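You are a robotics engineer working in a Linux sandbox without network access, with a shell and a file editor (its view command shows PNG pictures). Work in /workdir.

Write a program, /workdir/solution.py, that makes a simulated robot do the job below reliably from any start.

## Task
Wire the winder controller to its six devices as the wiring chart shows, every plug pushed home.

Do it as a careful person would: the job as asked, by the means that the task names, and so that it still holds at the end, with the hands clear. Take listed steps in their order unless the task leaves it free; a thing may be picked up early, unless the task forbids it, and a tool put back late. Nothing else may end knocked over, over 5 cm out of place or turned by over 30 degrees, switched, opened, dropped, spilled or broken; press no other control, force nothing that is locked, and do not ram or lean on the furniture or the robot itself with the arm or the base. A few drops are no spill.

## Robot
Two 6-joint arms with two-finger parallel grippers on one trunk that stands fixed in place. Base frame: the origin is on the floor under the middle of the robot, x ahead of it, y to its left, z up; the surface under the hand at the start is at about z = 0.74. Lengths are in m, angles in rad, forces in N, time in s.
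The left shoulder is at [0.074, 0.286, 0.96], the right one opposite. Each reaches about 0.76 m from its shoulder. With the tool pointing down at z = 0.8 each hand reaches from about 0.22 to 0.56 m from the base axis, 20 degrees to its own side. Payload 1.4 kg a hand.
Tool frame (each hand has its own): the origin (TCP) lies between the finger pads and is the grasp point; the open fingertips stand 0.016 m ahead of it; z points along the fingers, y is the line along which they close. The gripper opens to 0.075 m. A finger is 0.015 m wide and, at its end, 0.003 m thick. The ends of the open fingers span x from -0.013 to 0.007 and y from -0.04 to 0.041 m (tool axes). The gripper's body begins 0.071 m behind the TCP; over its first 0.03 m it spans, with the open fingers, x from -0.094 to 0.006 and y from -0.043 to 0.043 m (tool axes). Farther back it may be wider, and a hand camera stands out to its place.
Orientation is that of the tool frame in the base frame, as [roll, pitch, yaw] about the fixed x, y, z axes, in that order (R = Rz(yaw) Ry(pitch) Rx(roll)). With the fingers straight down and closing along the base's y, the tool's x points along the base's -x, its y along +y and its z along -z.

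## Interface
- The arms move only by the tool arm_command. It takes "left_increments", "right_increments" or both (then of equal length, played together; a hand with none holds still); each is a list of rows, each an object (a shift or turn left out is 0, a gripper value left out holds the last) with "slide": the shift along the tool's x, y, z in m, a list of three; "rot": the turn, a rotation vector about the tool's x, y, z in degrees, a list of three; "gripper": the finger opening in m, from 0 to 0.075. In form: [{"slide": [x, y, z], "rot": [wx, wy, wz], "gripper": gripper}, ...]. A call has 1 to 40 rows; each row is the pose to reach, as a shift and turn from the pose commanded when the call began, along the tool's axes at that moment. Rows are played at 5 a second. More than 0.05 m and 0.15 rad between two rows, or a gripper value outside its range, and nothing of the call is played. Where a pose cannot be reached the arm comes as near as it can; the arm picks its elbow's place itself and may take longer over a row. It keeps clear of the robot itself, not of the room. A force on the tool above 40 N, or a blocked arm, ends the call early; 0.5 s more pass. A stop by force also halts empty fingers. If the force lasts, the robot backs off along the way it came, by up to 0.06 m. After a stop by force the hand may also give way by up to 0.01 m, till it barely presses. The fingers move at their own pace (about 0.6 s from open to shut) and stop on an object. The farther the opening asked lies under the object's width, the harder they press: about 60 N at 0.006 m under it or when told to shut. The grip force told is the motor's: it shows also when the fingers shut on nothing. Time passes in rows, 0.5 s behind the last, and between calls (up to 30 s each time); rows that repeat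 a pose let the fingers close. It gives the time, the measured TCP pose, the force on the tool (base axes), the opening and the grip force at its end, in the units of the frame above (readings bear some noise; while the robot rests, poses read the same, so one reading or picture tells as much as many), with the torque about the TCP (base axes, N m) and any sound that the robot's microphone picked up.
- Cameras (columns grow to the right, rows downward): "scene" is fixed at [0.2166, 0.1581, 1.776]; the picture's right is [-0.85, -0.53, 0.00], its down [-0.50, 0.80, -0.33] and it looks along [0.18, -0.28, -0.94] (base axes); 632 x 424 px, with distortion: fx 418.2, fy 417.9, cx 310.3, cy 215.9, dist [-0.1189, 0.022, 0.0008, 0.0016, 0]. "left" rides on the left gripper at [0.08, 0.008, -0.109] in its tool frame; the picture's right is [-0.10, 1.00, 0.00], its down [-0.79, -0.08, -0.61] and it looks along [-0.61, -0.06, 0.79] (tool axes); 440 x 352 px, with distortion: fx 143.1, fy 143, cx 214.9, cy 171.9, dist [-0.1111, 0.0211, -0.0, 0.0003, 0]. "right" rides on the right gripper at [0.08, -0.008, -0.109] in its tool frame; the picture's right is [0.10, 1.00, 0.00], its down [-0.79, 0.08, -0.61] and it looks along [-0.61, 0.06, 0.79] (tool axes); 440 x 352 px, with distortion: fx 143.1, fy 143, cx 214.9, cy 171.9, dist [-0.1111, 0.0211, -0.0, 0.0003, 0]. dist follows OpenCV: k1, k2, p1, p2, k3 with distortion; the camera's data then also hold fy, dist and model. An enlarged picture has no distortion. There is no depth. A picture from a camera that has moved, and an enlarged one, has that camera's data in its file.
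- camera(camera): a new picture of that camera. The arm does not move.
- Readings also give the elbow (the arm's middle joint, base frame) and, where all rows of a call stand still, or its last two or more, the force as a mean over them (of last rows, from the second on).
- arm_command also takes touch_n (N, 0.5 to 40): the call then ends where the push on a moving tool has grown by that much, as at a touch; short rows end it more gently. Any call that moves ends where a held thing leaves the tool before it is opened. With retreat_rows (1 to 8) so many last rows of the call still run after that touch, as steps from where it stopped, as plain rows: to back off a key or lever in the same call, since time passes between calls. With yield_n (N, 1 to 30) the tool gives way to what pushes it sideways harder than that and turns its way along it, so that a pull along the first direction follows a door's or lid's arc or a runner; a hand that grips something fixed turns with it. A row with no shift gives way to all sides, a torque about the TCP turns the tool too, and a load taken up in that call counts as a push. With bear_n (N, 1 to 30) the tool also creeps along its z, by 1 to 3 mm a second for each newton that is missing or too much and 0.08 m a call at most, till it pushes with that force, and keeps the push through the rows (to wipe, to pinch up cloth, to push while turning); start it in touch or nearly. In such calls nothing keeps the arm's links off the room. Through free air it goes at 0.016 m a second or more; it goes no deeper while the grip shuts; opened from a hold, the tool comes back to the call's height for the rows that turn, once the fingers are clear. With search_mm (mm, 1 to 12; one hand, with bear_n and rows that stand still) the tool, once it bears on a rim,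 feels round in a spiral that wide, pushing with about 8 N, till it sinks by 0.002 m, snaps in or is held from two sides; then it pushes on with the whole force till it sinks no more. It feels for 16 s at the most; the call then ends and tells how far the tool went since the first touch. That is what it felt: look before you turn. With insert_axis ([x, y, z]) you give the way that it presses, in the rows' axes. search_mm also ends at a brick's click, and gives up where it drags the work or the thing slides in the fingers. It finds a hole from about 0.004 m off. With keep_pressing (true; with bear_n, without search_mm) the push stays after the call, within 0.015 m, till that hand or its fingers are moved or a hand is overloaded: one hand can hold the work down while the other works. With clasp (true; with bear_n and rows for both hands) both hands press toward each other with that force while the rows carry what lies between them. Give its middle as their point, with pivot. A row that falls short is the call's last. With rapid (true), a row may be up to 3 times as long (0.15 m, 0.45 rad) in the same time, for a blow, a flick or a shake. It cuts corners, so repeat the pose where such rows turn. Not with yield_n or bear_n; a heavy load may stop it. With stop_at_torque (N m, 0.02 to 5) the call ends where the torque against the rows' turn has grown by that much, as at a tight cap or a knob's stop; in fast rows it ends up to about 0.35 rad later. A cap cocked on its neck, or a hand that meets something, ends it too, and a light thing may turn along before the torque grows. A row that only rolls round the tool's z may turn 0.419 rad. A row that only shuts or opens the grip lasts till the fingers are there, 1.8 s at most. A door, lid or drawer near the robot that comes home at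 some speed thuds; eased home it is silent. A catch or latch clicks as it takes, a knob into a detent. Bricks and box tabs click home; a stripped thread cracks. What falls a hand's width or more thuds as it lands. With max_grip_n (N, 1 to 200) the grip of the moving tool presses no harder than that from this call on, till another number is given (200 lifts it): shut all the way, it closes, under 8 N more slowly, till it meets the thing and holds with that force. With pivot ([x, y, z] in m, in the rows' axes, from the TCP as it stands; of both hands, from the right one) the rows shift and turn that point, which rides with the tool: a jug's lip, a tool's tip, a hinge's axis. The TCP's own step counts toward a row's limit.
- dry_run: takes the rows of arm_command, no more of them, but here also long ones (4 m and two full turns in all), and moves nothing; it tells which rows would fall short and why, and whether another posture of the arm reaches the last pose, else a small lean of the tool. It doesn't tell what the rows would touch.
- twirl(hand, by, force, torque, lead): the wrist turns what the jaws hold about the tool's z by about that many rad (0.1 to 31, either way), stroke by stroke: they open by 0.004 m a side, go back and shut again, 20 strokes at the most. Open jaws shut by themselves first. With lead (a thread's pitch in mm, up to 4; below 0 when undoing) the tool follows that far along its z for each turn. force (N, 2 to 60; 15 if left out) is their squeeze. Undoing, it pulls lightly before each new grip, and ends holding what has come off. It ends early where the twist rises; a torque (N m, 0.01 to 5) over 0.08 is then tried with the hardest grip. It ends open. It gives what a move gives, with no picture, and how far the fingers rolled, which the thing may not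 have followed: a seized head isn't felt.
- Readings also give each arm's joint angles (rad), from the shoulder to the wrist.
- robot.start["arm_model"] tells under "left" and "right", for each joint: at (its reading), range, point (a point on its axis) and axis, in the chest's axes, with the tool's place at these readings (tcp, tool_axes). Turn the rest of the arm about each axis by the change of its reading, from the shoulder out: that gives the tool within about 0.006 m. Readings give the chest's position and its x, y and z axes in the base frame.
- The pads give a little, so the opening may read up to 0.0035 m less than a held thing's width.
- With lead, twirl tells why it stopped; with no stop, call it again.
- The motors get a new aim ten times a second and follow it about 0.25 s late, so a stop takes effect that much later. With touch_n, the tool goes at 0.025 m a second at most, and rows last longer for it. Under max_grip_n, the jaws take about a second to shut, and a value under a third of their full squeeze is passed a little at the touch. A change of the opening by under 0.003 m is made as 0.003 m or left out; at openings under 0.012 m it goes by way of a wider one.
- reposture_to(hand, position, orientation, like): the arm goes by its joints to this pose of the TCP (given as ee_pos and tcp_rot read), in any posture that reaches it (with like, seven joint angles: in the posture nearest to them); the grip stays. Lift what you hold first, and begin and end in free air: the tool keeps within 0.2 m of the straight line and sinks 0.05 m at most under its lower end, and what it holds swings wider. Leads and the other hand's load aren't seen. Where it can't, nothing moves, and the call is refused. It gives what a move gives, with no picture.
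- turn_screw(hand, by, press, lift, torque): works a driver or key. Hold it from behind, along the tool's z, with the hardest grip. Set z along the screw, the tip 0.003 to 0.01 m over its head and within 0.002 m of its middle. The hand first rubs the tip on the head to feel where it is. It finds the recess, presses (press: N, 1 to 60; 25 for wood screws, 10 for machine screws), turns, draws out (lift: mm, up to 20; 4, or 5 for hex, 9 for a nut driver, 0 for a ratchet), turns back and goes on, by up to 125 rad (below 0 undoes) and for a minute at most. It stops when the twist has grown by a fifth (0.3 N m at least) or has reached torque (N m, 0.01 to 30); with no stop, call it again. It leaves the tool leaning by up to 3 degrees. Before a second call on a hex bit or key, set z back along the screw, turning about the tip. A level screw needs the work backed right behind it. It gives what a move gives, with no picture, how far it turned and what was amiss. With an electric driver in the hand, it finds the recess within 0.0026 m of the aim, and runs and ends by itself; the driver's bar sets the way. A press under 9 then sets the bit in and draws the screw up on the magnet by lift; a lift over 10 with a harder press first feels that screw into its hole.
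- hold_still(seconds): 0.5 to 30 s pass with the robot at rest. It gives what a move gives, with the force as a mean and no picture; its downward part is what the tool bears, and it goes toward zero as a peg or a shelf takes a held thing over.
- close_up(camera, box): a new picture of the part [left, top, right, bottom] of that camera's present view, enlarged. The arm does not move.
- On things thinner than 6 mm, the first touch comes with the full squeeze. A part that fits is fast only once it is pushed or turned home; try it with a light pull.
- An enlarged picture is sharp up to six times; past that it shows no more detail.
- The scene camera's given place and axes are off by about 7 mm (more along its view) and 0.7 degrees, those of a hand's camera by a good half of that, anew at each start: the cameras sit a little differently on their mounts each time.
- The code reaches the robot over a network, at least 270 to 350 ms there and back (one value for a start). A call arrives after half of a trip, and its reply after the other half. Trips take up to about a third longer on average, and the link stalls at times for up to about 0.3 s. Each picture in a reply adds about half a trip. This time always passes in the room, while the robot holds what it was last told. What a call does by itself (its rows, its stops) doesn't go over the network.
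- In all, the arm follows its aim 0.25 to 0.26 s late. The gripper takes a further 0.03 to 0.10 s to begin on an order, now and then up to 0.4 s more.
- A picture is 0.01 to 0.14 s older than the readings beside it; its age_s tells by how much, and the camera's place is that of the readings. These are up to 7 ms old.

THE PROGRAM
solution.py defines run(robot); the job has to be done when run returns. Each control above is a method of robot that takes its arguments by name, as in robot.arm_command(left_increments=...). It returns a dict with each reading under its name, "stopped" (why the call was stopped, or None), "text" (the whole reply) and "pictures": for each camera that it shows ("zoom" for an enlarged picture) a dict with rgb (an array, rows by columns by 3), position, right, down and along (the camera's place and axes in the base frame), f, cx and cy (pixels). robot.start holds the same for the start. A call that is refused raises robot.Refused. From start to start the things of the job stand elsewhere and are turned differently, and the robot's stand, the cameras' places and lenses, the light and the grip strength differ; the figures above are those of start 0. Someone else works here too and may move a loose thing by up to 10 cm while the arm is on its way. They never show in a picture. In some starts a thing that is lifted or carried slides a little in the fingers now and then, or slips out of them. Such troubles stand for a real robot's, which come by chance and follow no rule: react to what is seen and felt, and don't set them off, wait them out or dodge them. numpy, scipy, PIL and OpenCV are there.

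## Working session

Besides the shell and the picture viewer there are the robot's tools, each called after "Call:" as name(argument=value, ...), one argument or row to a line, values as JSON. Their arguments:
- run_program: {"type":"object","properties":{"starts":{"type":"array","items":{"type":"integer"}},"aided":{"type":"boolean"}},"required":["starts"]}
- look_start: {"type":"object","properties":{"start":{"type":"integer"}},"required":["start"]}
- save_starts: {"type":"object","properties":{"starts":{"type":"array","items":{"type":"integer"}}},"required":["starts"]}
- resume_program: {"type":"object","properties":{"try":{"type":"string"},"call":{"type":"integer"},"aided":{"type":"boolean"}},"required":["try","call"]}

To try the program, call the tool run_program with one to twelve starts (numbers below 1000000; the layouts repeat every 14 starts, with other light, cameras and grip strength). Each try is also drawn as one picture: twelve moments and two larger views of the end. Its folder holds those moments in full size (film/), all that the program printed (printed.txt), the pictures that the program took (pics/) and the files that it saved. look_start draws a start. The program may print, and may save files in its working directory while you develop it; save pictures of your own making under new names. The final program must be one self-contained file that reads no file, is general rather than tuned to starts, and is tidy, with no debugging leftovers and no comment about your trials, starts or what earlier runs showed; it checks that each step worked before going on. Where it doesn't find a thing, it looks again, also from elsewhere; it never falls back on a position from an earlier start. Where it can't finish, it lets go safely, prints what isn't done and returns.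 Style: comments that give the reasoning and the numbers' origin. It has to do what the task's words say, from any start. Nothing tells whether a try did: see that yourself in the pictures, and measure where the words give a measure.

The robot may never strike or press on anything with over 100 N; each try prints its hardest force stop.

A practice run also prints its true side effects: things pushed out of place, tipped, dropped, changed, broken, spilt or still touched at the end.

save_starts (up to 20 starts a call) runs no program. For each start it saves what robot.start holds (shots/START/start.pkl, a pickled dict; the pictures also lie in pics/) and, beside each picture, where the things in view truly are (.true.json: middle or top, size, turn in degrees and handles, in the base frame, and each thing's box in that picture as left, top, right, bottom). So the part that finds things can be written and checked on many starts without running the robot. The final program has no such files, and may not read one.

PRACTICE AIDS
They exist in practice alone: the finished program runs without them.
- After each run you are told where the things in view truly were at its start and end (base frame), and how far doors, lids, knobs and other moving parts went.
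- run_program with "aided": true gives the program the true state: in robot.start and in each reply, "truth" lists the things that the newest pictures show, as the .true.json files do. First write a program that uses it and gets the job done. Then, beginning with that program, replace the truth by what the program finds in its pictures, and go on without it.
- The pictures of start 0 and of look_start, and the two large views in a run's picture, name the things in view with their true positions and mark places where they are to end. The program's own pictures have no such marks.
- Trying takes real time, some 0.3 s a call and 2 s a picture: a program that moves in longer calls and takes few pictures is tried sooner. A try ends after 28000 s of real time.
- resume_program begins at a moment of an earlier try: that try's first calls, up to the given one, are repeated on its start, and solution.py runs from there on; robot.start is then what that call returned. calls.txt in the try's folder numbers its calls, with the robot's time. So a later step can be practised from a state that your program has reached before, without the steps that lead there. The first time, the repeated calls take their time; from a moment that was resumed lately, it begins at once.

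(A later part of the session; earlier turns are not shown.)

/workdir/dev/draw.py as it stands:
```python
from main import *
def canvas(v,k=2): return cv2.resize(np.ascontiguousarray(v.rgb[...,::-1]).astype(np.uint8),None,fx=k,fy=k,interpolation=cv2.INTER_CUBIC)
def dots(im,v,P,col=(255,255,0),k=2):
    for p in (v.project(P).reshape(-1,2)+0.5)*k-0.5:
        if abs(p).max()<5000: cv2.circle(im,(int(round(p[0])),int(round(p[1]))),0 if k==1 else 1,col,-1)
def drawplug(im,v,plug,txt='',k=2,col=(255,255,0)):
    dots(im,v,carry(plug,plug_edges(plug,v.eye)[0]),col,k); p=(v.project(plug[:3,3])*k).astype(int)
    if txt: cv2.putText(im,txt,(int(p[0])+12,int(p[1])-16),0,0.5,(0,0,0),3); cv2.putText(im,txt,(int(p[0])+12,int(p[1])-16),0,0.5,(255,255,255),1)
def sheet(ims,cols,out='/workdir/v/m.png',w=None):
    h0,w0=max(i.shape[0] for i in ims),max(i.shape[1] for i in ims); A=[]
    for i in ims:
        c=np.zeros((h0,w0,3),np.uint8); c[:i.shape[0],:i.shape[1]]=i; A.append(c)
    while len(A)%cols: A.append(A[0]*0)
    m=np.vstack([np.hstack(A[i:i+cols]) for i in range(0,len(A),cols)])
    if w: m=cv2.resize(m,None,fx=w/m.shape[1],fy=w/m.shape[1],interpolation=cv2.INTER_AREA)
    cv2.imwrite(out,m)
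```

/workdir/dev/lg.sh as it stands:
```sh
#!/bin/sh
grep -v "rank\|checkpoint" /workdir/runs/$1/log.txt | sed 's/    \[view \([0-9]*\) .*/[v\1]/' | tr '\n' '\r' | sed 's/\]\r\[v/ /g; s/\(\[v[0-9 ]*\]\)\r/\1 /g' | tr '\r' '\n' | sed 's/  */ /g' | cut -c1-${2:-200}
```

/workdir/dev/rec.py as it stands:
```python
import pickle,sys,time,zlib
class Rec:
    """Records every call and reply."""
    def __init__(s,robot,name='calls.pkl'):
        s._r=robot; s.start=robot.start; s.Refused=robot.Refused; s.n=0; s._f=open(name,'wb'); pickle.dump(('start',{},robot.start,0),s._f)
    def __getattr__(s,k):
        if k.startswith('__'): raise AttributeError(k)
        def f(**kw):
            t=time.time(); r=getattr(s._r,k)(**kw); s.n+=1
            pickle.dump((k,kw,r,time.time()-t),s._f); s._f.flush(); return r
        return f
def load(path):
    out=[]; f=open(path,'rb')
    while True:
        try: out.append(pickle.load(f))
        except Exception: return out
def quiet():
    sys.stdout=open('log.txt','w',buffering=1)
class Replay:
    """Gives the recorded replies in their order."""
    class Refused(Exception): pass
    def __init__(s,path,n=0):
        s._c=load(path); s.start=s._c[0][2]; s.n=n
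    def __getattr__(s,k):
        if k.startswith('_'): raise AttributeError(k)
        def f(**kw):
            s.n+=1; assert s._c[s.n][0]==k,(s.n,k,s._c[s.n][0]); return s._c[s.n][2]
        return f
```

```bash
cd /workdir; sh dev/lg.sh 030_start105 220 | awk '!/^ (plug|down|in hand|socket|before|other)/'
```

```text
survey: misfit 0.54 {'controller': [0.468, -0.099, -0.0, -0.01], 'right': [0.323, -0.44, -1.576, 0.001], 'left': [0.322, 0.243, 1.571, 0.008]}
[v0 1] chart ['yellow', 'orange', 'purple', 'white', 'blue', 'red'] [-1.03 0.94 0.91 0.93 0.84 0.86] 0.65
[v2] chart ['yellow', 'orange', 'purple', 'white', 'blue', 'red'] [-1.03 0.94 0.91 0.93 0.84 0.86] 0.65
[v3] chart ['yellow', 'orange', 'purple', 'white', 'blue', 'red'] [-1.03 0.94 0.91 0.93 0.84 0.86] 0.65
[v4] chart ['yellow', 'orange', 'purple', 'white', 'blue', 'red'] [-1.03 0.94 0.91 0.93 0.84 0.86] 0.65
chart ['yellow', 'orange', 'purple', 'white', 'blue', 'red'] [0.84 0.92 0.89 0.95 0.82 0.8 ] 1.0
[v5 6] Connection blue right cost 1.1 [35. -8. 0.] False ('right', 1) [0.411 0.147] 92 spot [0.3231 0.0207 0.7483] t 83.9
 hoist [0.261 0.158 1.256] [-1. -3. -4.] [1.4 3.3 1.3] 0.0143 
 hoist [0.374 0.083 1.256] [ 2. -2. -6.] [-4. -3. -5.5] 0.0143 
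 drive 24: tip [12.4 -0.2 0.8] rot [ 0. -0.1 -0.6] F [-1.2 1.5 0.7] snap 
[v9 10] Connection blue right cost 0.2 [35. 0. 0.] False ('controller', 4) [0.4 0.015] 33 spot None t 127.0
 drive 24: tip [9.1 0.3 1.4] rot [0.3 0.9 0.2] F [-1. -1.9 1.5] snap 
[v13 14] Connection orange right cost 5.4 [35. 0. 0.] False ('left', 0) [0.266 0.202] 87 spot [ 0.3981 -0.1193 0.7483] t 156.8
 hoist [0.233 0.117 1.376] [ 1. 3. -13.] [-0.8 -5.3 -8.1] 0.0143 
 hoist [ 0.469 -0.082 1.256] [ -0. 1. -12.] [-6. -1.8 -7.1] 0.0143 
 drive 24: tip [10.5 -0.6 1.3] rot [-0.1 -0.1 0.3] F [ 6.5 -4.1 0.4] snap 
[v17 18] Connection orange right cost 1.5 [40. 0. 0.] False ('controller', 1) [ 0.441 -0.137] -15 spot None t 200.1
 drive 24: tip [ 0.9 -12.3 -1.7] rot [-2.4 2.2 -0.3] F [-5.7 -5. 3.4] 
 pull 2: tip [-11.5 -0.7 -6.5] rot [-0.4 1.9 0.7] F [ 4.1 3.9 -2. ] 
 drive 24: tip [12. 0. -0.] rot [ 1.1 0.6 -0. ] F [-0.3 -1.9 -1.5] snap 
[v22 23] Connection yellow right cost 7.7 [35. 0. 0.] False ('left', 2) [0.284 0.09 ] 92 spot [ 0.3081 -0.2193 0.7483] t 242.1
 hoist [0.29 0.088 1.376] [ 0. 3. -5.] [ 1.3 -0.9 -2. ] 0.0149 
 hoist [ 0.384 -0.195 1.256] [-2. 2. -0.] [0.2 1.8 0.6] 0.0149 
 drive 24: tip [12.1 -0.1 1.4] rot [-0.4 -0.7 0.4] F [ 2.6 -4.3 -3.1] snap 
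[v26 27] Connection purple right cost 6.4 [35. 0. 0.] False ('left', 1) [ 0.404 -0.344] -65 spot [ 0.3081 -0.2193 0.7483] t 285.0
 lay [ 0.248 -0.329 1.04 ] 0.2
 hoist [ 0.327 -0.341 1.376] [ 0. 4. -4.] [ 0.4 1.3 -2.1] 0.0149 
 hoist [ 0.384 -0.195 1.256] [-0. 2. -6.] [ 0.6 -0.6 4. ] 0.0149 
 drive 24: tip [11.2 0.1 1.9] rot [ 0.4 -0.5 0.3] F [ 6.5 -6.5 0.1] snap 
[v30 31] Connection yellow right cost 7.2 [35. 15. 0.] False ('controller', 0) [ 0.336 -0.216] -61 spot None t 327.6
Trouble: the yellow lead does not reach its socket
[v33 34] Connection white right cost 9.2 [35. 15. 0.] False ('right', 0) [0.359 0.204] 75 spot [ 0.3231 -0.0593 0.7483] t 352.7
 hoist [0.291 0.088 1.376] [ 3. 6. -11.] [-1.2 -3.8 -5.8] 0.0143 
 hoist [ 0.382 -0.005 1.256] [ 1. 0. -2.] [-0.5 1.8 1.9] 0.0143 
 drive 24: tip [13.6 -0.4 0.7] rot [ 0.1 -0.3 -1. ] F [-1.6 -3.9 -0.4] snap 
[v37 38] Relaying white right cost 5.8 [0. 0. 0.] False [ 0.3273 -0.0605] False 0.076 landing [ 0.2931 -0.0993] [0. 1.] t 394.5
 lay [ 0.317 -0.074 0.826] 2.0
 hoist [ 0.317 -0.074 0.826] [ 1. -1. -2.] [ 0. 1.8 -3. ] 0.0025 
 hoist [ 0.293 -0.099 0.866] [ 1. -1. -1.] [2.2 2.2 0. ] 0.0025 
[v40 41] Connection purple left cost 12.5 [35. 8. 0.] False ('controller', 2) [ 0.372 -0.231] -98 spot None t 418.6
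Trouble: the purple plug is no longer where it was seen
[v43 44] Connection yellow left cost 5.6 [40. 15. 0.] False ('controller', 0) [ 0.415 -0.03 ] -9 spot None t 435.9
Trouble: the yellow lead does not reach its socket
[v46 47] Connection white right cost 4.3 [35. 15. 0.] False ('controller', 3) [ 0.232 -0.014] 115 spot None t 457.4
 drive 24: tip [11.8 0.5 0.8] rot [0.3 0.2 0. ] F [-5.6 -3.3 1.4] snap 
[v50 51] Connection red right cost 10.7 [ 29. -22. 0.] False ('right', 2) [ 0.221 -0.355] -86 spot [ 0.3231 -0.0593 0.7483] t 518.8
 hoist [ 0.299 -0.365 1.376] [-3. -1. -2.] [ 0.2 2.1 -3.1] 0.0143 
 hoist [ 0.382 -0.005 1.256] [ 2. -1. -8.] [-4.1 -3. -6.5] 0.0143 
 drive 24: tip [13.5 0.6 2.2] rot [ 0.3 -0.6 -0.7] F [-0.5 -0.7 -1.3] snap 
[v54 55] Relaying red right cost 9.5 [0. 0. 0.] False [ 0.2869 -0.1422] False 0.156 landing [ 0.2781 -0.1993] [0. 1.] t 582.9
 lay [ 0.276 -0.151 0.866] 4.0
 hoist [ 0.276 -0.151 0.866] [ 1. -2. 1.] [-2.2 1.1 -4.1] 0.0025 
 hoist [ 0.278 -0.199 0.946] [2. 1. 1.] [-0.5 -0.1 -3.1] 0.0025 
Trouble: the right hand was stopped on its way: stopped in row 4 (right hand): the force on the tool passed its limit at 53 N (the readings are from after the stop); the commanded pose is now the measured one
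Trouble: the right hand was stopped on its way: stopped in row 4 (right hand): the force on the tool passed its limit at 49 N (the readings are from after the stop); the commanded pose is now the measured one
Trouble: the right hand was stopped on its way: stopped in row 5 (right hand): the force on the tool passed its limit at 50 N (the readings are from after the stop); the commanded pose is now the measured one
Trouble: the right hand was stopped on its way: stopped in row 5 (right hand): the force on the tool passed its limit at 47 N (the readings are from after the stop); the commanded pose is now the measured one
Trouble: the right hand was stopped on its way: stopped in row 5 (right hand): the force on the tool passed its limit at 47 N (the readings are from after the stop); the commanded pose is now the measured one
Trouble: the right hand was stopped on its way: stopped in row 5 (right hand): the force on the tool passed its limit at 48 N (the readings are from after the stop); the commanded pose is now the measured one
Trouble: the right hand was stopped on its way: stopped in row 5 (right hand): the force on the tool passed its limit at 49 N (the readings are from after the stop); the commanded pose is now the measured one
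Trouble: the right hand was stopped on its way: stopped in row 5 (right hand): the force on the tool passed its limit at 48 N (the readings are from after the stop); the commanded pose is now the measured one
Trouble: the right hand was stopped on its way: stopped in row 5 (right hand): the force on the tool passed its limit at 46 N (the readings are from after the stop); the commanded pose is now the measured one
Trouble: the right hand was stopped on its way: stopped in row 5 (right hand): the force on the tool passed its limit at 46 N (the readings are from after the stop); the commanded pose is now the measured one
[v57 58] Relaying red right cost 6.2 [ 5. -8. 0.] True [0.2648 0.1729] True 0.0 landing [ 0.2931 -0.2193] [0. 1.] t 655.1
Trouble: the red plug is no longer where it was seen
[v60 61] Connection red right cost 21.7 [ 35. 0. -24.] False ('controller', 5) [ 0.323 -0.154] 147 spot None t 664.3
Trouble: the red plug is no longer where it was seen
[v63 64] Relaying purple right cost 21.9 [ 40. -15. 0.] True [ 0.3752 -0.2355] True 0.0 landing [ 0.2781 -0.0793] [-0. -1.] t 678.7
Trouble: the purple plug is no longer where it was seen
[v66 67] Connection purple right cost 22.3 [35. 0. 12.] False ('controller', 2) [ 0.376 -0.236] -91 spot None t 717.2
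 drive 24: tip [12.5 -0.8 0.5] rot [ 0.5 -0.1 0.2] F [-5.5 -3.4 0. ] snap 
[v70 71] Connection yellow right cost 25.0 [40. -8. 0.] False ('controller', 0) [ 0.417 -0.014] -1 spot None t 754.2
Trouble: the right hand was stopped on its way: stopped in row 11 (right hand): the arm was blocked; the commanded pose is now the measured one
[v73 74] Connection red right cost 6.6 [ 35. -22. 0.] False ('controller', 5) [ 0.27 -0.173] -61 spot None t 775.3
 drive 24: tip [11. -0.3 2. ] rot [-0. 0. -0.] F [-1.2 -0.7 0.5] 
 drive 29: tip [13.2 -1.3 0.7] rot [-0.1 0.5 -0. ] F [-4.1 -0.1 1.4] snap 
[v77 78] Trouble: no lead can be taken as it lies
[v79 80] Trouble: no lead can be taken as it lies
[v81 82] Trouble: no lead can be taken as it lies
[v83 84] Trouble: no lead can be taken as it lies
the yellow plug is not known to be home in controller socket 1
wiring right
```

```bash
cd /workdir; sh dev/lg.sh 030_start101 200 | awk '!/^ (plug|down|in hand|socket|before|other)/'
```

```text
survey: misfit 0.48 {'controller': [0.512, -0.054, -0.011, -0.007], 'right': [0.366, -0.394, -1.585, -0.003], 'left': [0.37, 0.287, 1.575, -0.001]}
[v0] chart ['yellow', 'orange', 'purple', 'white', 'blue', 'red'] [0.7 0.93 0.64 0.91 0.85 0.76] 1.0
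[v1 2] Connection yellow left cost 6.8 [ 22. 0. -24.] False ('left', 2) [0.349 0.126] 96 spot [ 0.3961 -0.1727 0.7483] t 55.4
 hoist [0.409 0.074 1.256] [-0. 1. -9.] [-4.3 1.5 -6.3] 0.0146 
 hoist [ 0.35 -0.108 1.256] [ -0. 2. -10.] [-2.8 4.2 -5.2] 0.0146 
 drive 24: tip [16.7 -0.9 1.5] rot [-0.6 -1.3 0.2] F [-1.3 -4.5 -1.6] snap 
[v5 6] Connection yellow left cost 6.1 [35. 8. 24.] False ('controller', 0) [ 0.32 -0.038] 15 spot None t 98.5
 drive 24: tip [8.9 0.2 2.4] rot [0.7 0.4 0.1] F [ 2.8 -4.4 -0.7] 
 drive 29: tip [11.7 0.3 2.4] rot [ 0.5 -0.5 0.5] F [ 1.3 -3.7 0.5] 
 drive 33: tip [13.6 0.4 1.5] rot [ 0.4 -0.4 0.3] F [-2.6 -2.7 -0.4] snap 
[v9 10] Connection purple right cost 8.3 [40. 0. 0.] False ('left', 1) [ 0.498 -0.354] -75 spot [ 0.3658 -0.1924 0.7483] t 139.1
 lay [ 0.289 -0.335 1.04 ] 0.2
 hoist [ 0.368 -0.347 1.376] [ 3. 3. -7.] [-1.6 1.5 -5.5] 0.015 
 hoist [ 0.441 -0.166 1.256] [ 0. 4. -10.] [-2.3 -1.6 -3.4] 0.015 
 drive 24: tip [13.1 0.9 2.1] rot [-0.6 -0.5 0.1] F [ 4.7 -3.7 -2.6] 
 drive 29: tip [17.1 0.9 2.3] rot [-0. -1.5 0.2] F [ 9.6 -6.5 -1.9] snap 
[v13 14] Connection purple right cost 1.0 [35. 0. 0.] False ('controller', 2) [ 0.397 -0.189] -67 spot None t 192.7
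 drive 24: tip [ 0.6 -4.8 -2.9] rot [-0.6 3. 0.3] F [-3.5 -0.2 -0.7] 
 pull 2: tip [-13.4 0.8 -11.6] rot [-1.1 2.6 1.1] F [ 4.5 4.9 -3. ] 
 drive 24: tip [ 1. -5.7 -1.9] rot [-0.4 2.9 0.2] F [-10.3 -6.7 1.9] 
 pull 2: tip [-13.6 -2. -11.6] rot [-0.7 2.8 0.7] F [ 2.9 2.7 -2.6] 
 drive 24: tip [ 0.7 -5.8 -1.6] rot [-0.5 2.3 0.1] F [-7.4 -5.1 1.2] 
 pull 2: tip [-15.9 -0.7 -11.1] rot [-0.9 2.5 0.7] F [ 5.2 4.8 -2.9] 
 drive 24: tip [ 0.9 -6.4 -4.1] rot [-0.6 2.7 0.4] F [-8.3 -3. 3.7] 
 pull 2: tip [-13.3 -1.3 -10.2] rot [-0.9 2.6 0.9] F [ 3.2 3.9 -2.6] 
Trouble: the purple plug did not go home
[v20 21] Connection purple left cost 2.6 [35. 0. 0.] False ('controller', 2) [ 0.446 -0.037] 1 spot None t 270.5
 drive 24: tip [11.9 1.2 1.4] rot [ 0.6 -0.5 0.4] F [-4. -0.5 0.8] snap 
[v24 25] Connection blue left cost 14.4 [ 40. 8. -12.] False ('controller', 4) [0.537 0.285] 81 spot [0.2652 0.2088 0.7483] t 303.6
 lay [0.296 0.277 1.04 ] 0.5
 hoist [0.376 0.269 1.376] [-2. -1. -1.] [-0.9 -0.2 -3.6] 0.0144 
 hoist [0.338 0.176 1.256] [-2. 1. -0.] [ 1.5 -0.8 3.3] 0.0144 
 drive 24: tip [11.2 0. 0.4] rot [-0.7 1.2 -0.3] F [-2.6 -0.4 1.6] 
 drive 29: tip [15.9 1.6 -0. ] rot [-1. 0.2 0.6] F [-3.5 2.7 0.1] snap 
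[v28 29] Relaying blue left cost 6.1 [0. 0. 0.] True [0.2737 0.1107] False 0.076 landing [0.4145 0.1471] [0. 1.] t 354.6
 hoist [0.265 0.104 0.866] [ 1. -0. 0.] [-0.6 -0.6 -2.6] 0.0019 
 hoist [0.415 0.147 0.866] [-0. -2. -2.] [-5.6 2.8 -0.6] 0.0019 
[v31 32] Connection blue right cost 3.3 [35. 0. 0.] False ('right', 1) [0.404 0.144] 54 spot None t 380.3
 drive 24: tip [11.9 -0.4 0.9] rot [-0.4 -0.5 0. ] F [-2.6 -1.9 1.1] snap 
[v35 36] Connection white right cost 3.7 [35. 0. 0.] False ('right', 0) [ 0.451 -0.222] -67 spot [0.2782 0.0286 0.7483] t 421.8
 hoist [ 0.499 -0.194 1.376] [ 10. 10. -169.] [-1.6 0.9 -4. ] 0.0144 stopped in row 18 (right hand): the arm was blocked; the commanded pose is now the measured one
 hoist [ 0.369 -0.334 1.376] [-1. -1. -3.] [-2.1 1.4 -6.5] 0.0144 
 hoist [0.323 0.095 1.256] [8. 2. 4.] [-3.3 -4.1 -7.4] 0.0144 
Trouble: the white lead does not reach its socket
[v38 39] Connection red right cost 4.3 [29. 0. 0.] False ('right', 2) [ 0.302 -0.313] -82 spot [0.2632 0.0288 0.7483] t 469.9
 hoist [ 0.379 -0.301 1.376] [-1. -2. -6.] [-0.4 1.9 -6.4] 0.0146 
 hoist [0.305 0.097 1.256] [ 1. 2. -4.] [ 1.4 -1.1 -0.4] 0.0146 
 drive 24: tip [14. -1. 2.2] rot [-0.6 -1.4 -0.4] F [-1.4 -2.6 1.2] snap 
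[v42 43] Connection red right cost 0.8 [35. 8. 0.] False ('controller', 5) [0.269 0.077] 64 spot None t 513.5
 drive 24: tip [11.8 -1. 1.1] rot [ 0.5 0.8 -0.1] F [-5.2 -1.3 1.7] snap 
[v46 47] Connection orange right cost 8.0 [35. -8. 0.] False ('left', 0) [0.324 0.235] 87 spot [ 0.4119 -0.0928 0.7483] t 545.2
 hoist [0.26 0.105 1.376] [ 4. 0. -3.] [ 1.5 -0.8 -1.7] 0.0147 
 hoist [ 0.481 -0.052 1.256] [ 5. -2. -10.] [-5.7 -2. -8.3] 0.0147 
 drive 24: tip [5.1 2.8 6.5] rot [0.9 1.3 0.3] F [-0.9 -0.8 0.7] 
 pull 2: tip [-4.4 -0.4 -2.1] rot [ 0.4 1.4 -0.4] F [-9.3 5. 0.2] 
 drive 24: tip [16.9 -0.2 1.5] rot [ 0.5 -1.3 -0.1] F [ 9.3 -5.7 -0.3] snap 
[v51 52] Connection orange right cost 3.3 [35. 8. 0.] False ('controller', 1) [ 0.423 -0.05 ] 14 spot None t 597.7
 drive 24: tip [11.8 -1.2 1. ] rot [ 1. 1.3 -0.3] F [-0.3 1.5 -1.7] snap 
[v55 56] Connection white right cost 7.9 [40. 0. 0.] False ('right', 0) [ 0.454 -0.343] -48 spot [ 0.2924 -0.0515 0.7483] t 625.0
 hoist [ 0.51 -0.335 1.376] [ 3. 4. -4.] [0.8 1.6 1.5] 0.015 
 hoist [0.347 0.007 1.256] [ 2. 5. -10.] [-1.4 -4.1 -4.3] 0.015 
 drive 24: tip [10.8 -0.8 0.8] rot [-0.7 -0. 0.2] F [-2. -6.2 -0.9] snap 
[v59 60] Connection white right cost 1.5 [35. 0. 12.] False ('controller', 3) [ 0.322 -0.085] 31 spot None t 666.2
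 drive 24: tip [11.5 0.5 1.4] rot [ 0.7 0.5 -0.2] F [-1.9 -0.5 1.2] snap 
[v63] inspect {('controller', 4): [-1.3], ('controller', 5): [-1.3], ('controller', 3): [-0.9]}
[v64] inspect {('controller', 0): [-0.9], ('controller', 2): [-1.4], ('controller', 1): [-1.4]}
[v65] inspect {('left', 2): [0.1], ('left', 1): [0.0], ('left', 0): [0.1]}
[v66] inspect {('right', 1): [-0.1], ('right', 2): [0.0], ('right', 0): [0.4]}
All twelve plugs are home.
wiring right
```

View /workdir/runs/030_start105/film.png

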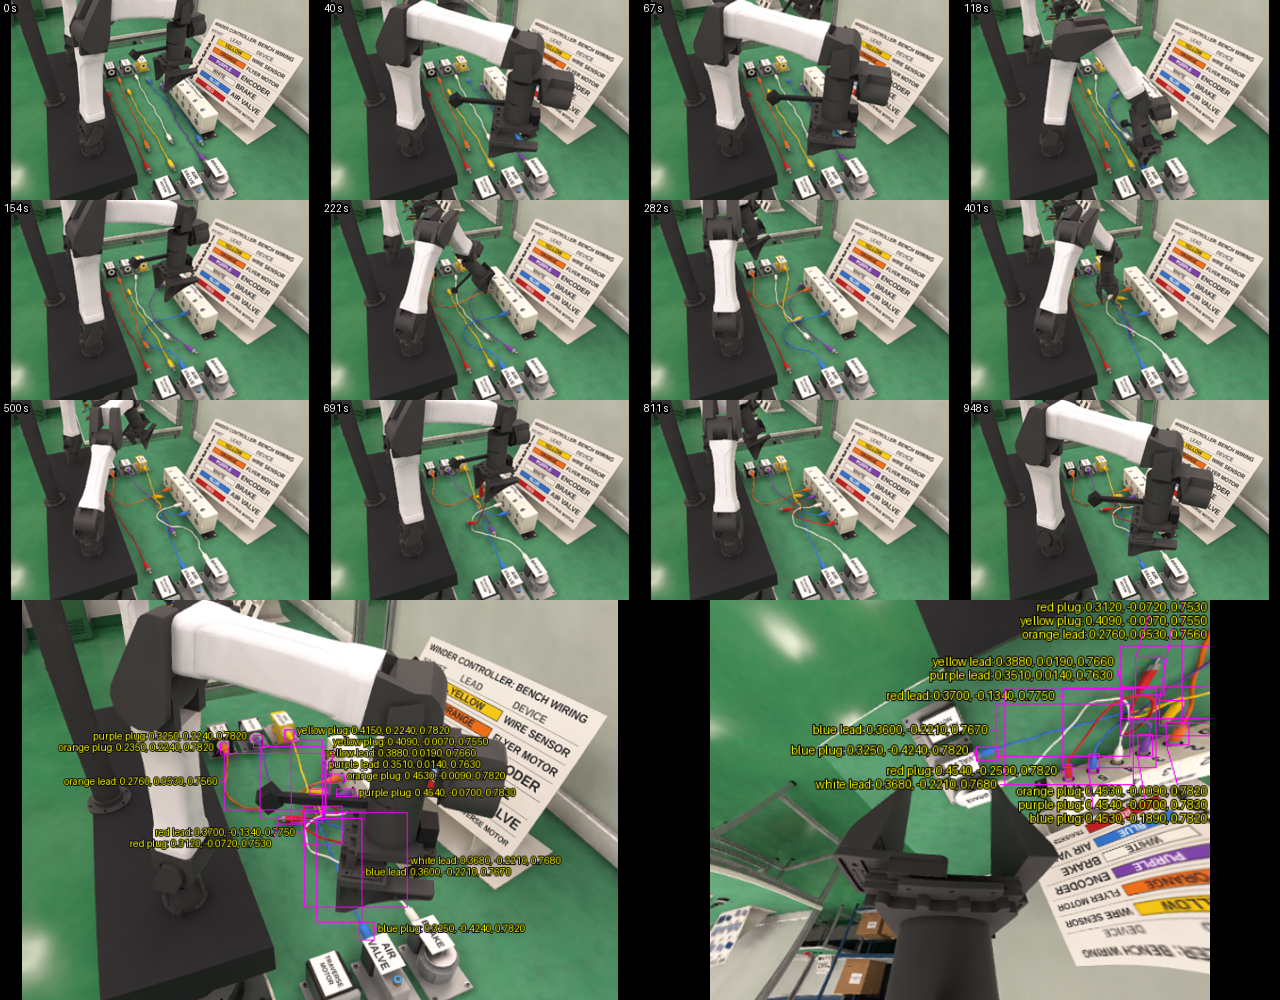

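```bash
cd /workdir; grep -n "rank\|checkpoint\|^Connection\|^Relaying\|Trouble\|view" runs/030_start105/log.txt | cut -c1-170 | sed -n 30,135p; python dev/showv.py runs/030_start105/views.pkl 2 22,23,26,27,30,31
```

```text
50:    orange rank 1.4 outlook 7.7 5.4 right ('left', 0) [0.266 0.202]
51:    yellow rank 1.9 outlook 7.7 7.7 right ('left', 2) [0.284 0.09 ]
52:    purple rank 5.9 outlook 11.7 7.4 right ('left', 1) [ 0.403 -0.344]
53:    white rank 8.0 outlook 15.6 0.3 right ('right', 0) [0.358 0.204]
54:Connection orange right cost 5.4 [35.  0.  0.] False ('left', 0) [0.266 0.202] 87 spot [ 0.3981 -0.1193  0.7483] t 156.8
63:checkpoint s3 after call 83
64:    [view 17 top]
65:    [view 18 top]
66:    red rank 4.7 outlook 10.3 6.4 right ('right', 2) [ 0.221 -0.355]
67:    orange rank -15.0 outlook 0.0 1.5 right ('controller', 1) [ 0.441 -0.137]
68:    yellow rank 1.9 outlook 7.2 7.7 right ('left', 2) [0.283 0.09 ]
69:    purple rank 5.5 outlook 10.9 7.4 right ('left', 1) [ 0.404 -0.343]
70:    white rank 9.6 outlook 16.8 0.3 right ('right', 0) [ 0.344 -0.254]
71:Connection orange right cost 1.5 [40.  0.  0.] False ('controller', 1) [ 0.441 -0.137] -15 spot None t 200.1
83:checkpoint s4 after call 100
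84:    [view 22 top]
85:    [view 23 top]
86:    red rank 4.6 outlook 9.6 8.6 right ('right', 2) [ 0.221 -0.355]
87:    yellow rank 1.9 outlook 7.1 7.7 right ('left', 2) [0.284 0.09 ]
88:    purple rank 6.1 outlook 11.3 7.4 right ('left', 1) [ 0.403 -0.344]
89:    white rank 11.0 outlook 17.0 4.4 right ('right', 0) [ 0.344 -0.254]
90:Connection yellow right cost 7.7 [35.  0.  0.] False ('left', 2) [0.284 0.09 ] 92 spot [ 0.3081 -0.2193  0.7483] t 242.1
99:checkpoint s5 after call 114
100:    [view 26 top]
101:    [view 27 top]
102:    red rank 4.9 outlook 8.8 8.8 right ('right', 2) [ 0.221 -0.355]
103:    yellow rank -15.0 outlook 0.0 None
104:    purple rank 1.6 outlook 6.1 6.4 right ('left', 1) [ 0.404 -0.344]
105:    white rank 28.9 outlook 33.9 4.3 right ('right', 0) [ 0.344 -0.254]
106:Connection purple right cost 6.4 [35.  0.  0.] False ('left', 1) [ 0.404 -0.344] -65 spot [ 0.3081 -0.2193  0.7483] t 285.0
116:checkpoint s6 after call 128
117:    [view 30 top]
118:    [view 31 top]
119:    red rank 6.1 outlook 9.8 8.7 right ('right', 2) [ 0.221 -0.355]
120:    yellow rank -15.0 outlook 0.0 7.2 right ('controller', 0) [ 0.336 -0.216]
121:    purple rank -15.0 outlook 0.0 16.7 right ('controller', 2) [ 0.351 -0.195]
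122:    white rank 3.2 outlook 5.9 12.8 right ('right', 0) [ 0.338 -0.255]
123:Connection yellow right cost 7.2 [35. 15.  0.] False ('controller', 0) [ 0.336 -0.216] -61 spot None t 327.6
126:Trouble: the yellow lead does not reach its socket
127:checkpoint s7 after call 139
128:    [view 33 top]
129:    [view 34 top]
130:    red rank 2.7 outlook 11.4 11.0 right ('right', 2) [ 0.22  -0.355]
131:    yellow rank -10.0 outlook 0.0 None
132:    purple rank -15.0 outlook 0.0 None
133:    white rank 2.3 outlook 11.4 9.2 right ('right', 0) [0.359 0.204]
134:Connection white right cost 9.2 [35. 15.  0.] False ('right', 0) [0.359 0.204] 75 spot [ 0.3231 -0.0593  0.7483] t 352.7
143:checkpoint s8 after call 153
144:    [view 37 top]
145:    [view 38 top]
146:    red rank 2.6 outlook 5.7 10.4 right ('right', 2) [ 0.221 -0.355]
147:    yellow rank -10.0 outlook 0.0 14.1 left ('controller', 0) [ 0.418 -0.027]
148:    purple rank -15.0 outlook 0.0 None
149:    white rank -15.0 outlook 0.0 None
150:Relaying white right cost 5.8 [0. 0. 0.] False [ 0.3273 -0.0605] False 0.076 landing [ 0.2931 -0.0993] [0. 1.] t 394.5
155:checkpoint s9 after call 163
156:    [view 40 top]
157:    [view 41 top]
158:    red rank 2.6 outlook 5.7 10.3 right ('right', 2) [ 0.221 -0.354]
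159:    yellow rank -10.0 outlook 0.0 None
160:    purple rank -15.0 outlook 0.0 12.5 left ('controller', 2) [ 0.372 -0.231]
161:    white rank -10.0 outlook 0.0 3.9 right ('controller', 3) [ 0.23  -0.009]
162:Connection purple left cost 12.5 [35.  8.  0.] False ('controller', 2) [ 0.372 -0.231] -98 spot None t 418.6
163:Trouble: the purple plug is no longer where it was seen
164:checkpoint s10 after call 170
165:    [view 43 top]
166:    [view 44 top]
167:    red rank 2.6 outlook 6.2 10.6 right ('right', 2) [ 0.221 -0.361]
168:    yellow rank -10.0 outlook 0.0 5.6 left ('controller', 0) [ 0.415 -0.03 ]
169:    purple rank -10.0 outlook 0.0 None
170:    white rank -10.0 outlook 0.0 4.5 right ('controller', 3) [ 0.23  -0.013]
171:Connection yellow left cost 5.6 [40. 15.  0.] False ('controller', 0) [ 0.415 -0.03 ] -9 spot None t 435.9
174:Trouble: the yellow lead does not reach its socket
175:checkpoint s11 after call 181
176:    [view 46 top]
177:    [view 47 top]
178:    red rank 2.5 outlook 6.3 10.2 right ('right', 2) [ 0.221 -0.361]
179:    yellow rank -5.0 outlook 0.0 None
180:    purple rank -10.0 outlook 0.0 None
181:    white rank -10.0 outlook 0.0 4.3 right ('controller', 3) [ 0.232 -0.014]
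182:Connection white right cost 4.3 [35. 15.  0.] False ('controller', 3) [ 0.232 -0.014] 115 spot None t 457.4
189:checkpoint s12 after call 194
190:    [view 50 top]
191:    [view 51 top]
192:    red rank 2.7 outlook 5.8 10.7 right ('right', 2) [ 0.221 -0.355]
193:    yellow rank -5.0 outlook 0.0 None
194:    purple rank -10.0 outlook 0.0 None
195:Connection red right cost 10.7 [ 29. -22.   0.] False ('right', 2) [ 0.221 -0.355] -86 spot [ 0.3231 -0.0593  0.7483] t 518.8
204:checkpoint s13 after call 222
205:    [view 54 top]
206:    [view 55 top]
207:    red rank -15.0 outlook 0.0 None
208:    yellow rank -5.0 outlook 0.0 None
209:    purple rank -10.0 outlook 0.0 None
210:Relaying red right cost 9.5 [0. 0. 0.] False [ 0.2869 -0.1422] False 0.156 landing [ 0.2781 -0.1993] [0. 1.] t 582.9
215:checkpoint s14 after call 246
216:Trouble: the right hand was stopped on its way: stopped in row 4 (right hand): the force on the tool passed its limit at 53 N (the readings are from after the stop); 
217:checkpoint s15 after call 249
218:Trouble: the right hand was stopped on its way: stopped in row 4 (right hand): the force on the tool passed its limit at 49 N (the readings are from after the stop); 
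219:checkpoint s16 after call 252
220:Trouble: the right hand was stopped on its way: stopped in row 5 (right hand): the force on the tool passed its limit at 50 N (the readings are from after the stop); 
221:checkpoint s17 after call 255
222:Trouble: the right hand was stopped on its way: stopped in row 5 (right hand): the force on the tool passed its limit at 47 N (the readings are from after the stop); 
223:checkpoint s18 after call 258
224:Trouble: the right hand was stopped on its way: stopped in row 5 (right hand): the force on the tool passed its limit at 47 N (the readings are from after the stop); 
225:checkpoint s19 after call 261
```

View /workdir/v/m.png

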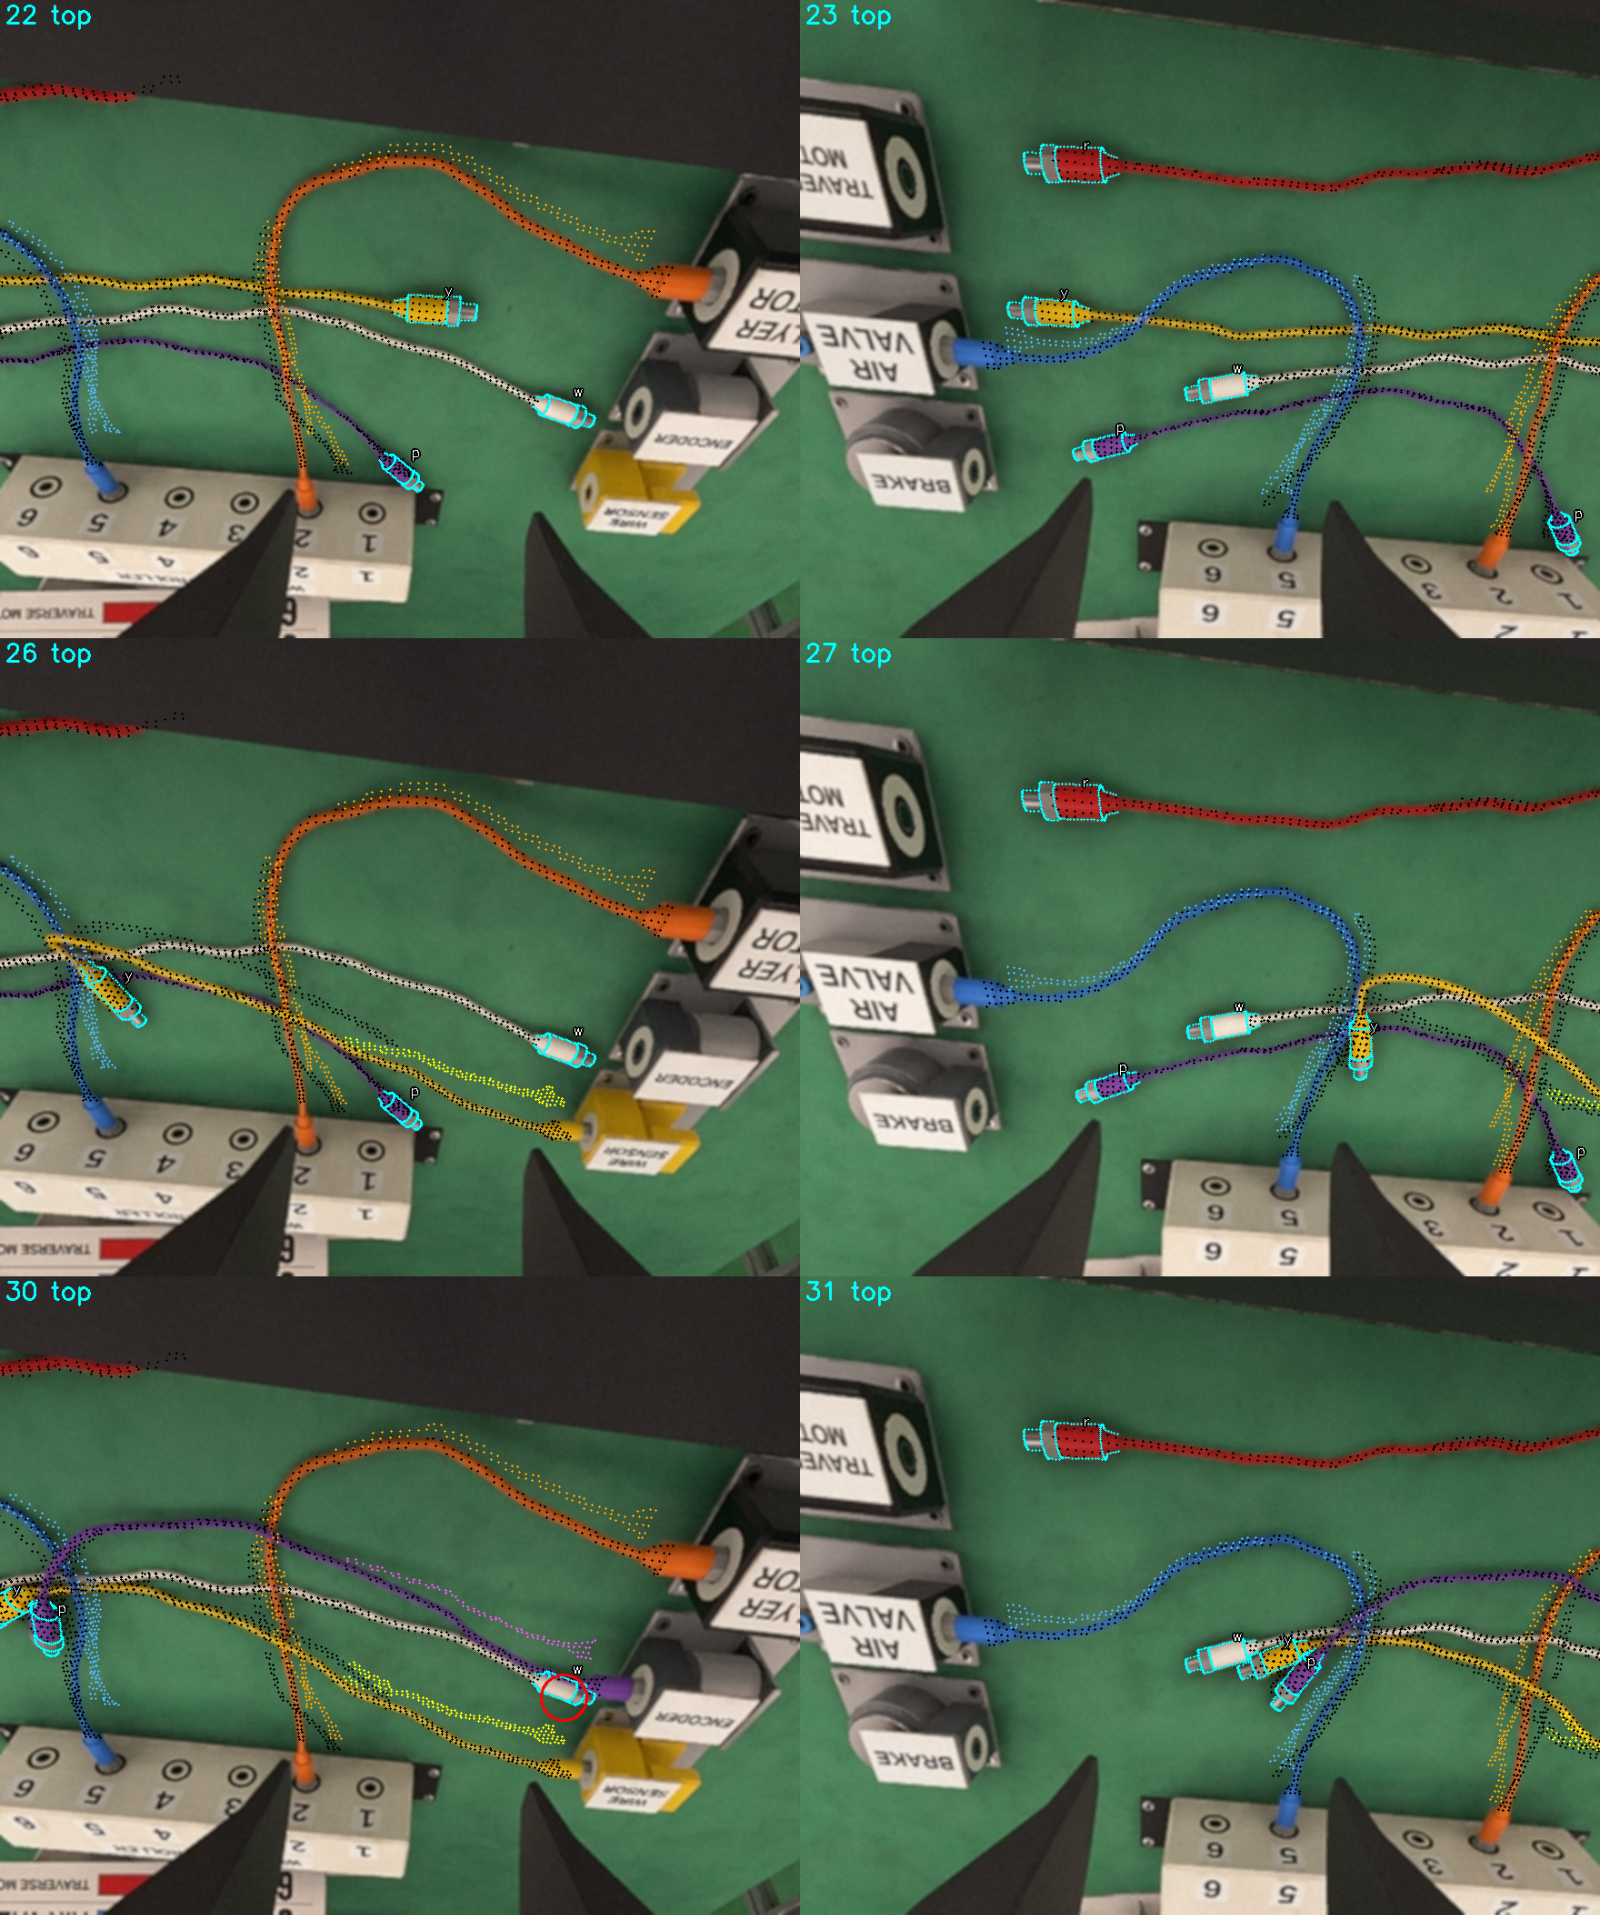

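```bash
cd /workdir/dev; cat t46.py; cat t56.py; python - <<'PY'
import rec,numpy as np
np.set_printoptions(precision=3,suppress=True,linewidth=200)
C=rec.load('/workdir/runs/030_start105/calls.pkl')
for i in list(range(236,256))+list(range(270,282)):
    k,kw,r,t=C[i]
    if k=='arm_command':
        side=list(kw)[0].split('_')[0]
        print(i,k,len(kw[side+'_increments']),r['time'],np.array(r[side+'_ee_pos']),np.array(r[side+'_tcp_rot']),np.array(r[side+'_wrist_force']),r[side+'_gripper_width'],r.get('heard',''),(r['stopped'] or '')[:80])
    else: print(i,k)
print(C[247][2]['text'])
PY
```

```text
from devrun import *
import time
for a in sys.argv[1:]:
    run,c=a.split('/')
    J=fresh(ck.load(f'/workdir/runs/{run}/{c}.ck',None)); J.misses=[]; J.search=lambda *a:None
    print(run,c,J.seated.values()); t=time.time(); s=J.next_step()
    print('  ->',s and (type(s).__name__,s.colour,round(s.cost,1)),round(time.time()-t,1))
from devrun import *
import main,re
main.DEBUG=lambda *a,**k:None
for a in sys.argv[1:]:
    run,c=a.split('/'); n=int(re.search(f'checkpoint {c} after call (\\d+)',open(f'/workdir/runs/{run}/log.txt').read())[1])
    R=rec.Replay(f'/workdir/runs/{run}/calls.pkl',n)
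    J=fresh(ck.load(f'/workdir/runs/{run}/{c}.ck',R)); J.search=lambda *a:None
    J.look_round(); print(run,c,n,list(J.seated.values()),dict(J.setbacks)); s=J.next_step()
    print('  ->',s and (type(s).__name__,s.colour,s.arm.side,round(s.cost,1),np.round(np.degrees([s.grasp.tilt,s.grasp.roll,s.grasp.swing])),s.grasp.flipped,s.hold[:2,3],getattr(s,'length',None)))
236 close_up
237 arm_command 7 579.0 [ 0.312 -0.137  0.978] [ 3.133  0.305 -2.424] [ 1.9  0.  -0.1] 0.075  
238 close_up
239 arm_command 12 582.9 [ 0.323 -0.052  0.984] [-3.122  0.307  2.463] [-4.5 -5.7 -3.8] 0.075  
240 close_up
241 arm_command 12 587.3 [ 0.276 -0.147  0.795] [ 3.117 -0.016 -2.48 ] [ 1.4  2.2 -0.3] 0.045  
242 close_up
243 arm_command 5 589.7 [ 0.278 -0.15   0.762] [ 3.127 -0.02  -2.475] [0.6 0.4 1. ] 0.0248  
244 arm_command 5 592.0 [ 0.277 -0.15   0.756] [ 3.128 -0.026 -2.475] [-1.1 -1.9  3.9] 0.0025  
245 arm_command 5 593.9 [ 0.28  -0.153  0.868] [ 3.131 -0.023 -2.475] [-2.2  1.1 -4.1] 0.0025  
246 arm_command 8 596.4 [ 0.283 -0.199  0.948] [ 3.121  0.009 -1.548] [-0.5 -0.1 -3.1] 0.0025  
247 arm_command 32 604.0 [ 0.293 -0.306  0.975] [-2.935 -0.142 -3.108] [ -9.6 -10.8 -15.2] 0.0747  
248 close_up
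249 arm_command 9 606.2 [ 0.262 -0.277  0.988] [-2.608 -0.134 -3.091] [-1.3 -5.2 -4.5] 0.075  stopped in row 4 (right hand): the force on the tool passed its limit at 53 N (t
250 arm_command 5 608.1 [ 0.287 -0.291  0.975] [-3.027 -0.105  3.122] [ -6.3  -8.8 -13. ] 0.0744  
251 close_up
252 arm_command 9 610.4 [ 0.257 -0.271  0.985] [-2.642 -0.107 -3.121] [ 2.9 -1.1 -3.8] 0.075  stopped in row 4 (right hand): the force on the tool passed its limit at 49 N (t
253 arm_command 5 612.3 [ 0.288 -0.288  0.972] [-3.051 -0.095  3.121] [ -9.4  -7.8 -13.1] 0.0744  
254 close_up
255 arm_command 9 614.6 [ 0.255 -0.269  0.985] [-2.623 -0.091 -3.119] [ 3.  -1.5 -3. ] 0.075  stopped in row 5 (right hand): the force on the tool passed its limit at 50 N (t
270 arm_command 9 635.9 [ 0.252 -0.264  0.986] [-2.637 -0.078 -3.119] [ 3.7 -1.9 -4.5] 0.075  stopped in row 5 (right hand): the force on the tool passed its limit at 48 N (t
271 arm_command 5 637.7 [ 0.288 -0.284  0.973] [-3.079 -0.086  3.128] [ -9.3  -7.4 -12.2] 0.0744  
272 close_up
273 arm_command 9 640.1 [ 0.252 -0.261  0.985] [-2.637 -0.084 -3.114] [ 3.3 -0.3 -2.3] 0.075  stopped in row 5 (right hand): the force on the tool passed its limit at 46 N (t
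274 arm_command 5 642.0 [ 0.29  -0.284  0.974] [-3.08  -0.08   3.128] [ -7.4  -6.6 -11.2] 0.0744  
275 close_up
276 arm_command 9 644.3 [ 0.251 -0.261  0.986] [-2.637 -0.089 -3.114] [ 2.  -1.2 -3. ] 0.075  stopped in row 5 (right hand): the force on the tool passed its limit at 46 N (t
277 arm_command 5 646.2 [ 0.291 -0.279  0.974] [-3.1   -0.075  3.124] [ -8.3  -6.9 -11.1] 0.0744  
278 close_up
279 arm_command 9 649.6 [0.246 0.105 1.049] [2.953 0.447 3.074] [-2.9 -7.  -6.5] 0.075 pop 
280 close_up
281 arm_command 5 652.5 [0.368 0.147 0.966] [ 3.126  0.525 -2.611] [ -6.2 -10.9  -3.4] 0.075  
time: 604.0
left_ee_pos: [0.2496, 0.4624, 1.0032]
left_tcp_rot: [3.133, 0.007, -2.629]
left_wrist_force: [0.9, 0.3, 0.4]
left_torque: [0.0, 0.01, -0.02]
left_gripper_width: 0.075
left_gripper_force: 0.0
left_joint angles: [-0.674, 0.075, 0.0, 1.655, 1.405, 1.578, -0.161]
left_elbow: [0.0911, 0.3249, 1.2229]
right_ee_pos: [0.2932, -0.3064, 0.9748]
right_tcp_rot: [-2.935, -0.142, -3.108]
right_wrist_force: [-9.6, -10.8, -15.2]
right_torque: [-0.71, 0.1, 0.22]
right_gripper_width: 0.0747
right_gripper_force: 0.1
right_joint angles: [0.099, 0.152, 0.0, 1.731, 1.414, 1.766, 0.066]
right_elbow: [0.1201, -0.2939, 1.2209]
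right joints allow a turn about the tool's z of: [1.92, -2.269]
chest position: [-0.0, -0.0002, 0.9599]
chest axes: [[1.0, 0.0, 0.0], [0.0, 1.0, 0.0003], [0.0, -0.0003, 1.0]]
```

```bash
cd /workdir; python dev/showv.py runs/030_start105/views.pkl 2 50,51,54,55,56,57; ls runs/030_start105 runs/030_start105/film | head -80
```

```text
runs/030_start105:
calls.pkl
calls.txt
end.ck
film
film.png
log.txt
pics
printed.txt
s0.ck
s1.ck
s10.ck
s11.ck
s12.ck
s13.ck
s14.ck
s15.ck
s16.ck
s17.ck
s18.ck
s19.ck
s2.ck
s20.ck
s21.ck
s22.ck
s23.ck
s24.ck
s25.ck
s26.ck
s27.ck
s28.ck
s29.ck
s3.ck
s30.ck
s31.ck
s32.ck
s33.ck
s34.ck
s4.ck
s5.ck
s6.ck
s7.ck
s8.ck
s9.ck
solution.py
views.pkl

runs/030_start105/film:
00_0s.png
01_40s.png
02_67s.png
03_118s.png
04_154s.png
05_222s.png
06_282s.png
07_401s.png
08_500s.png
09_691s.png
10_811s.png
11_948s.png
```

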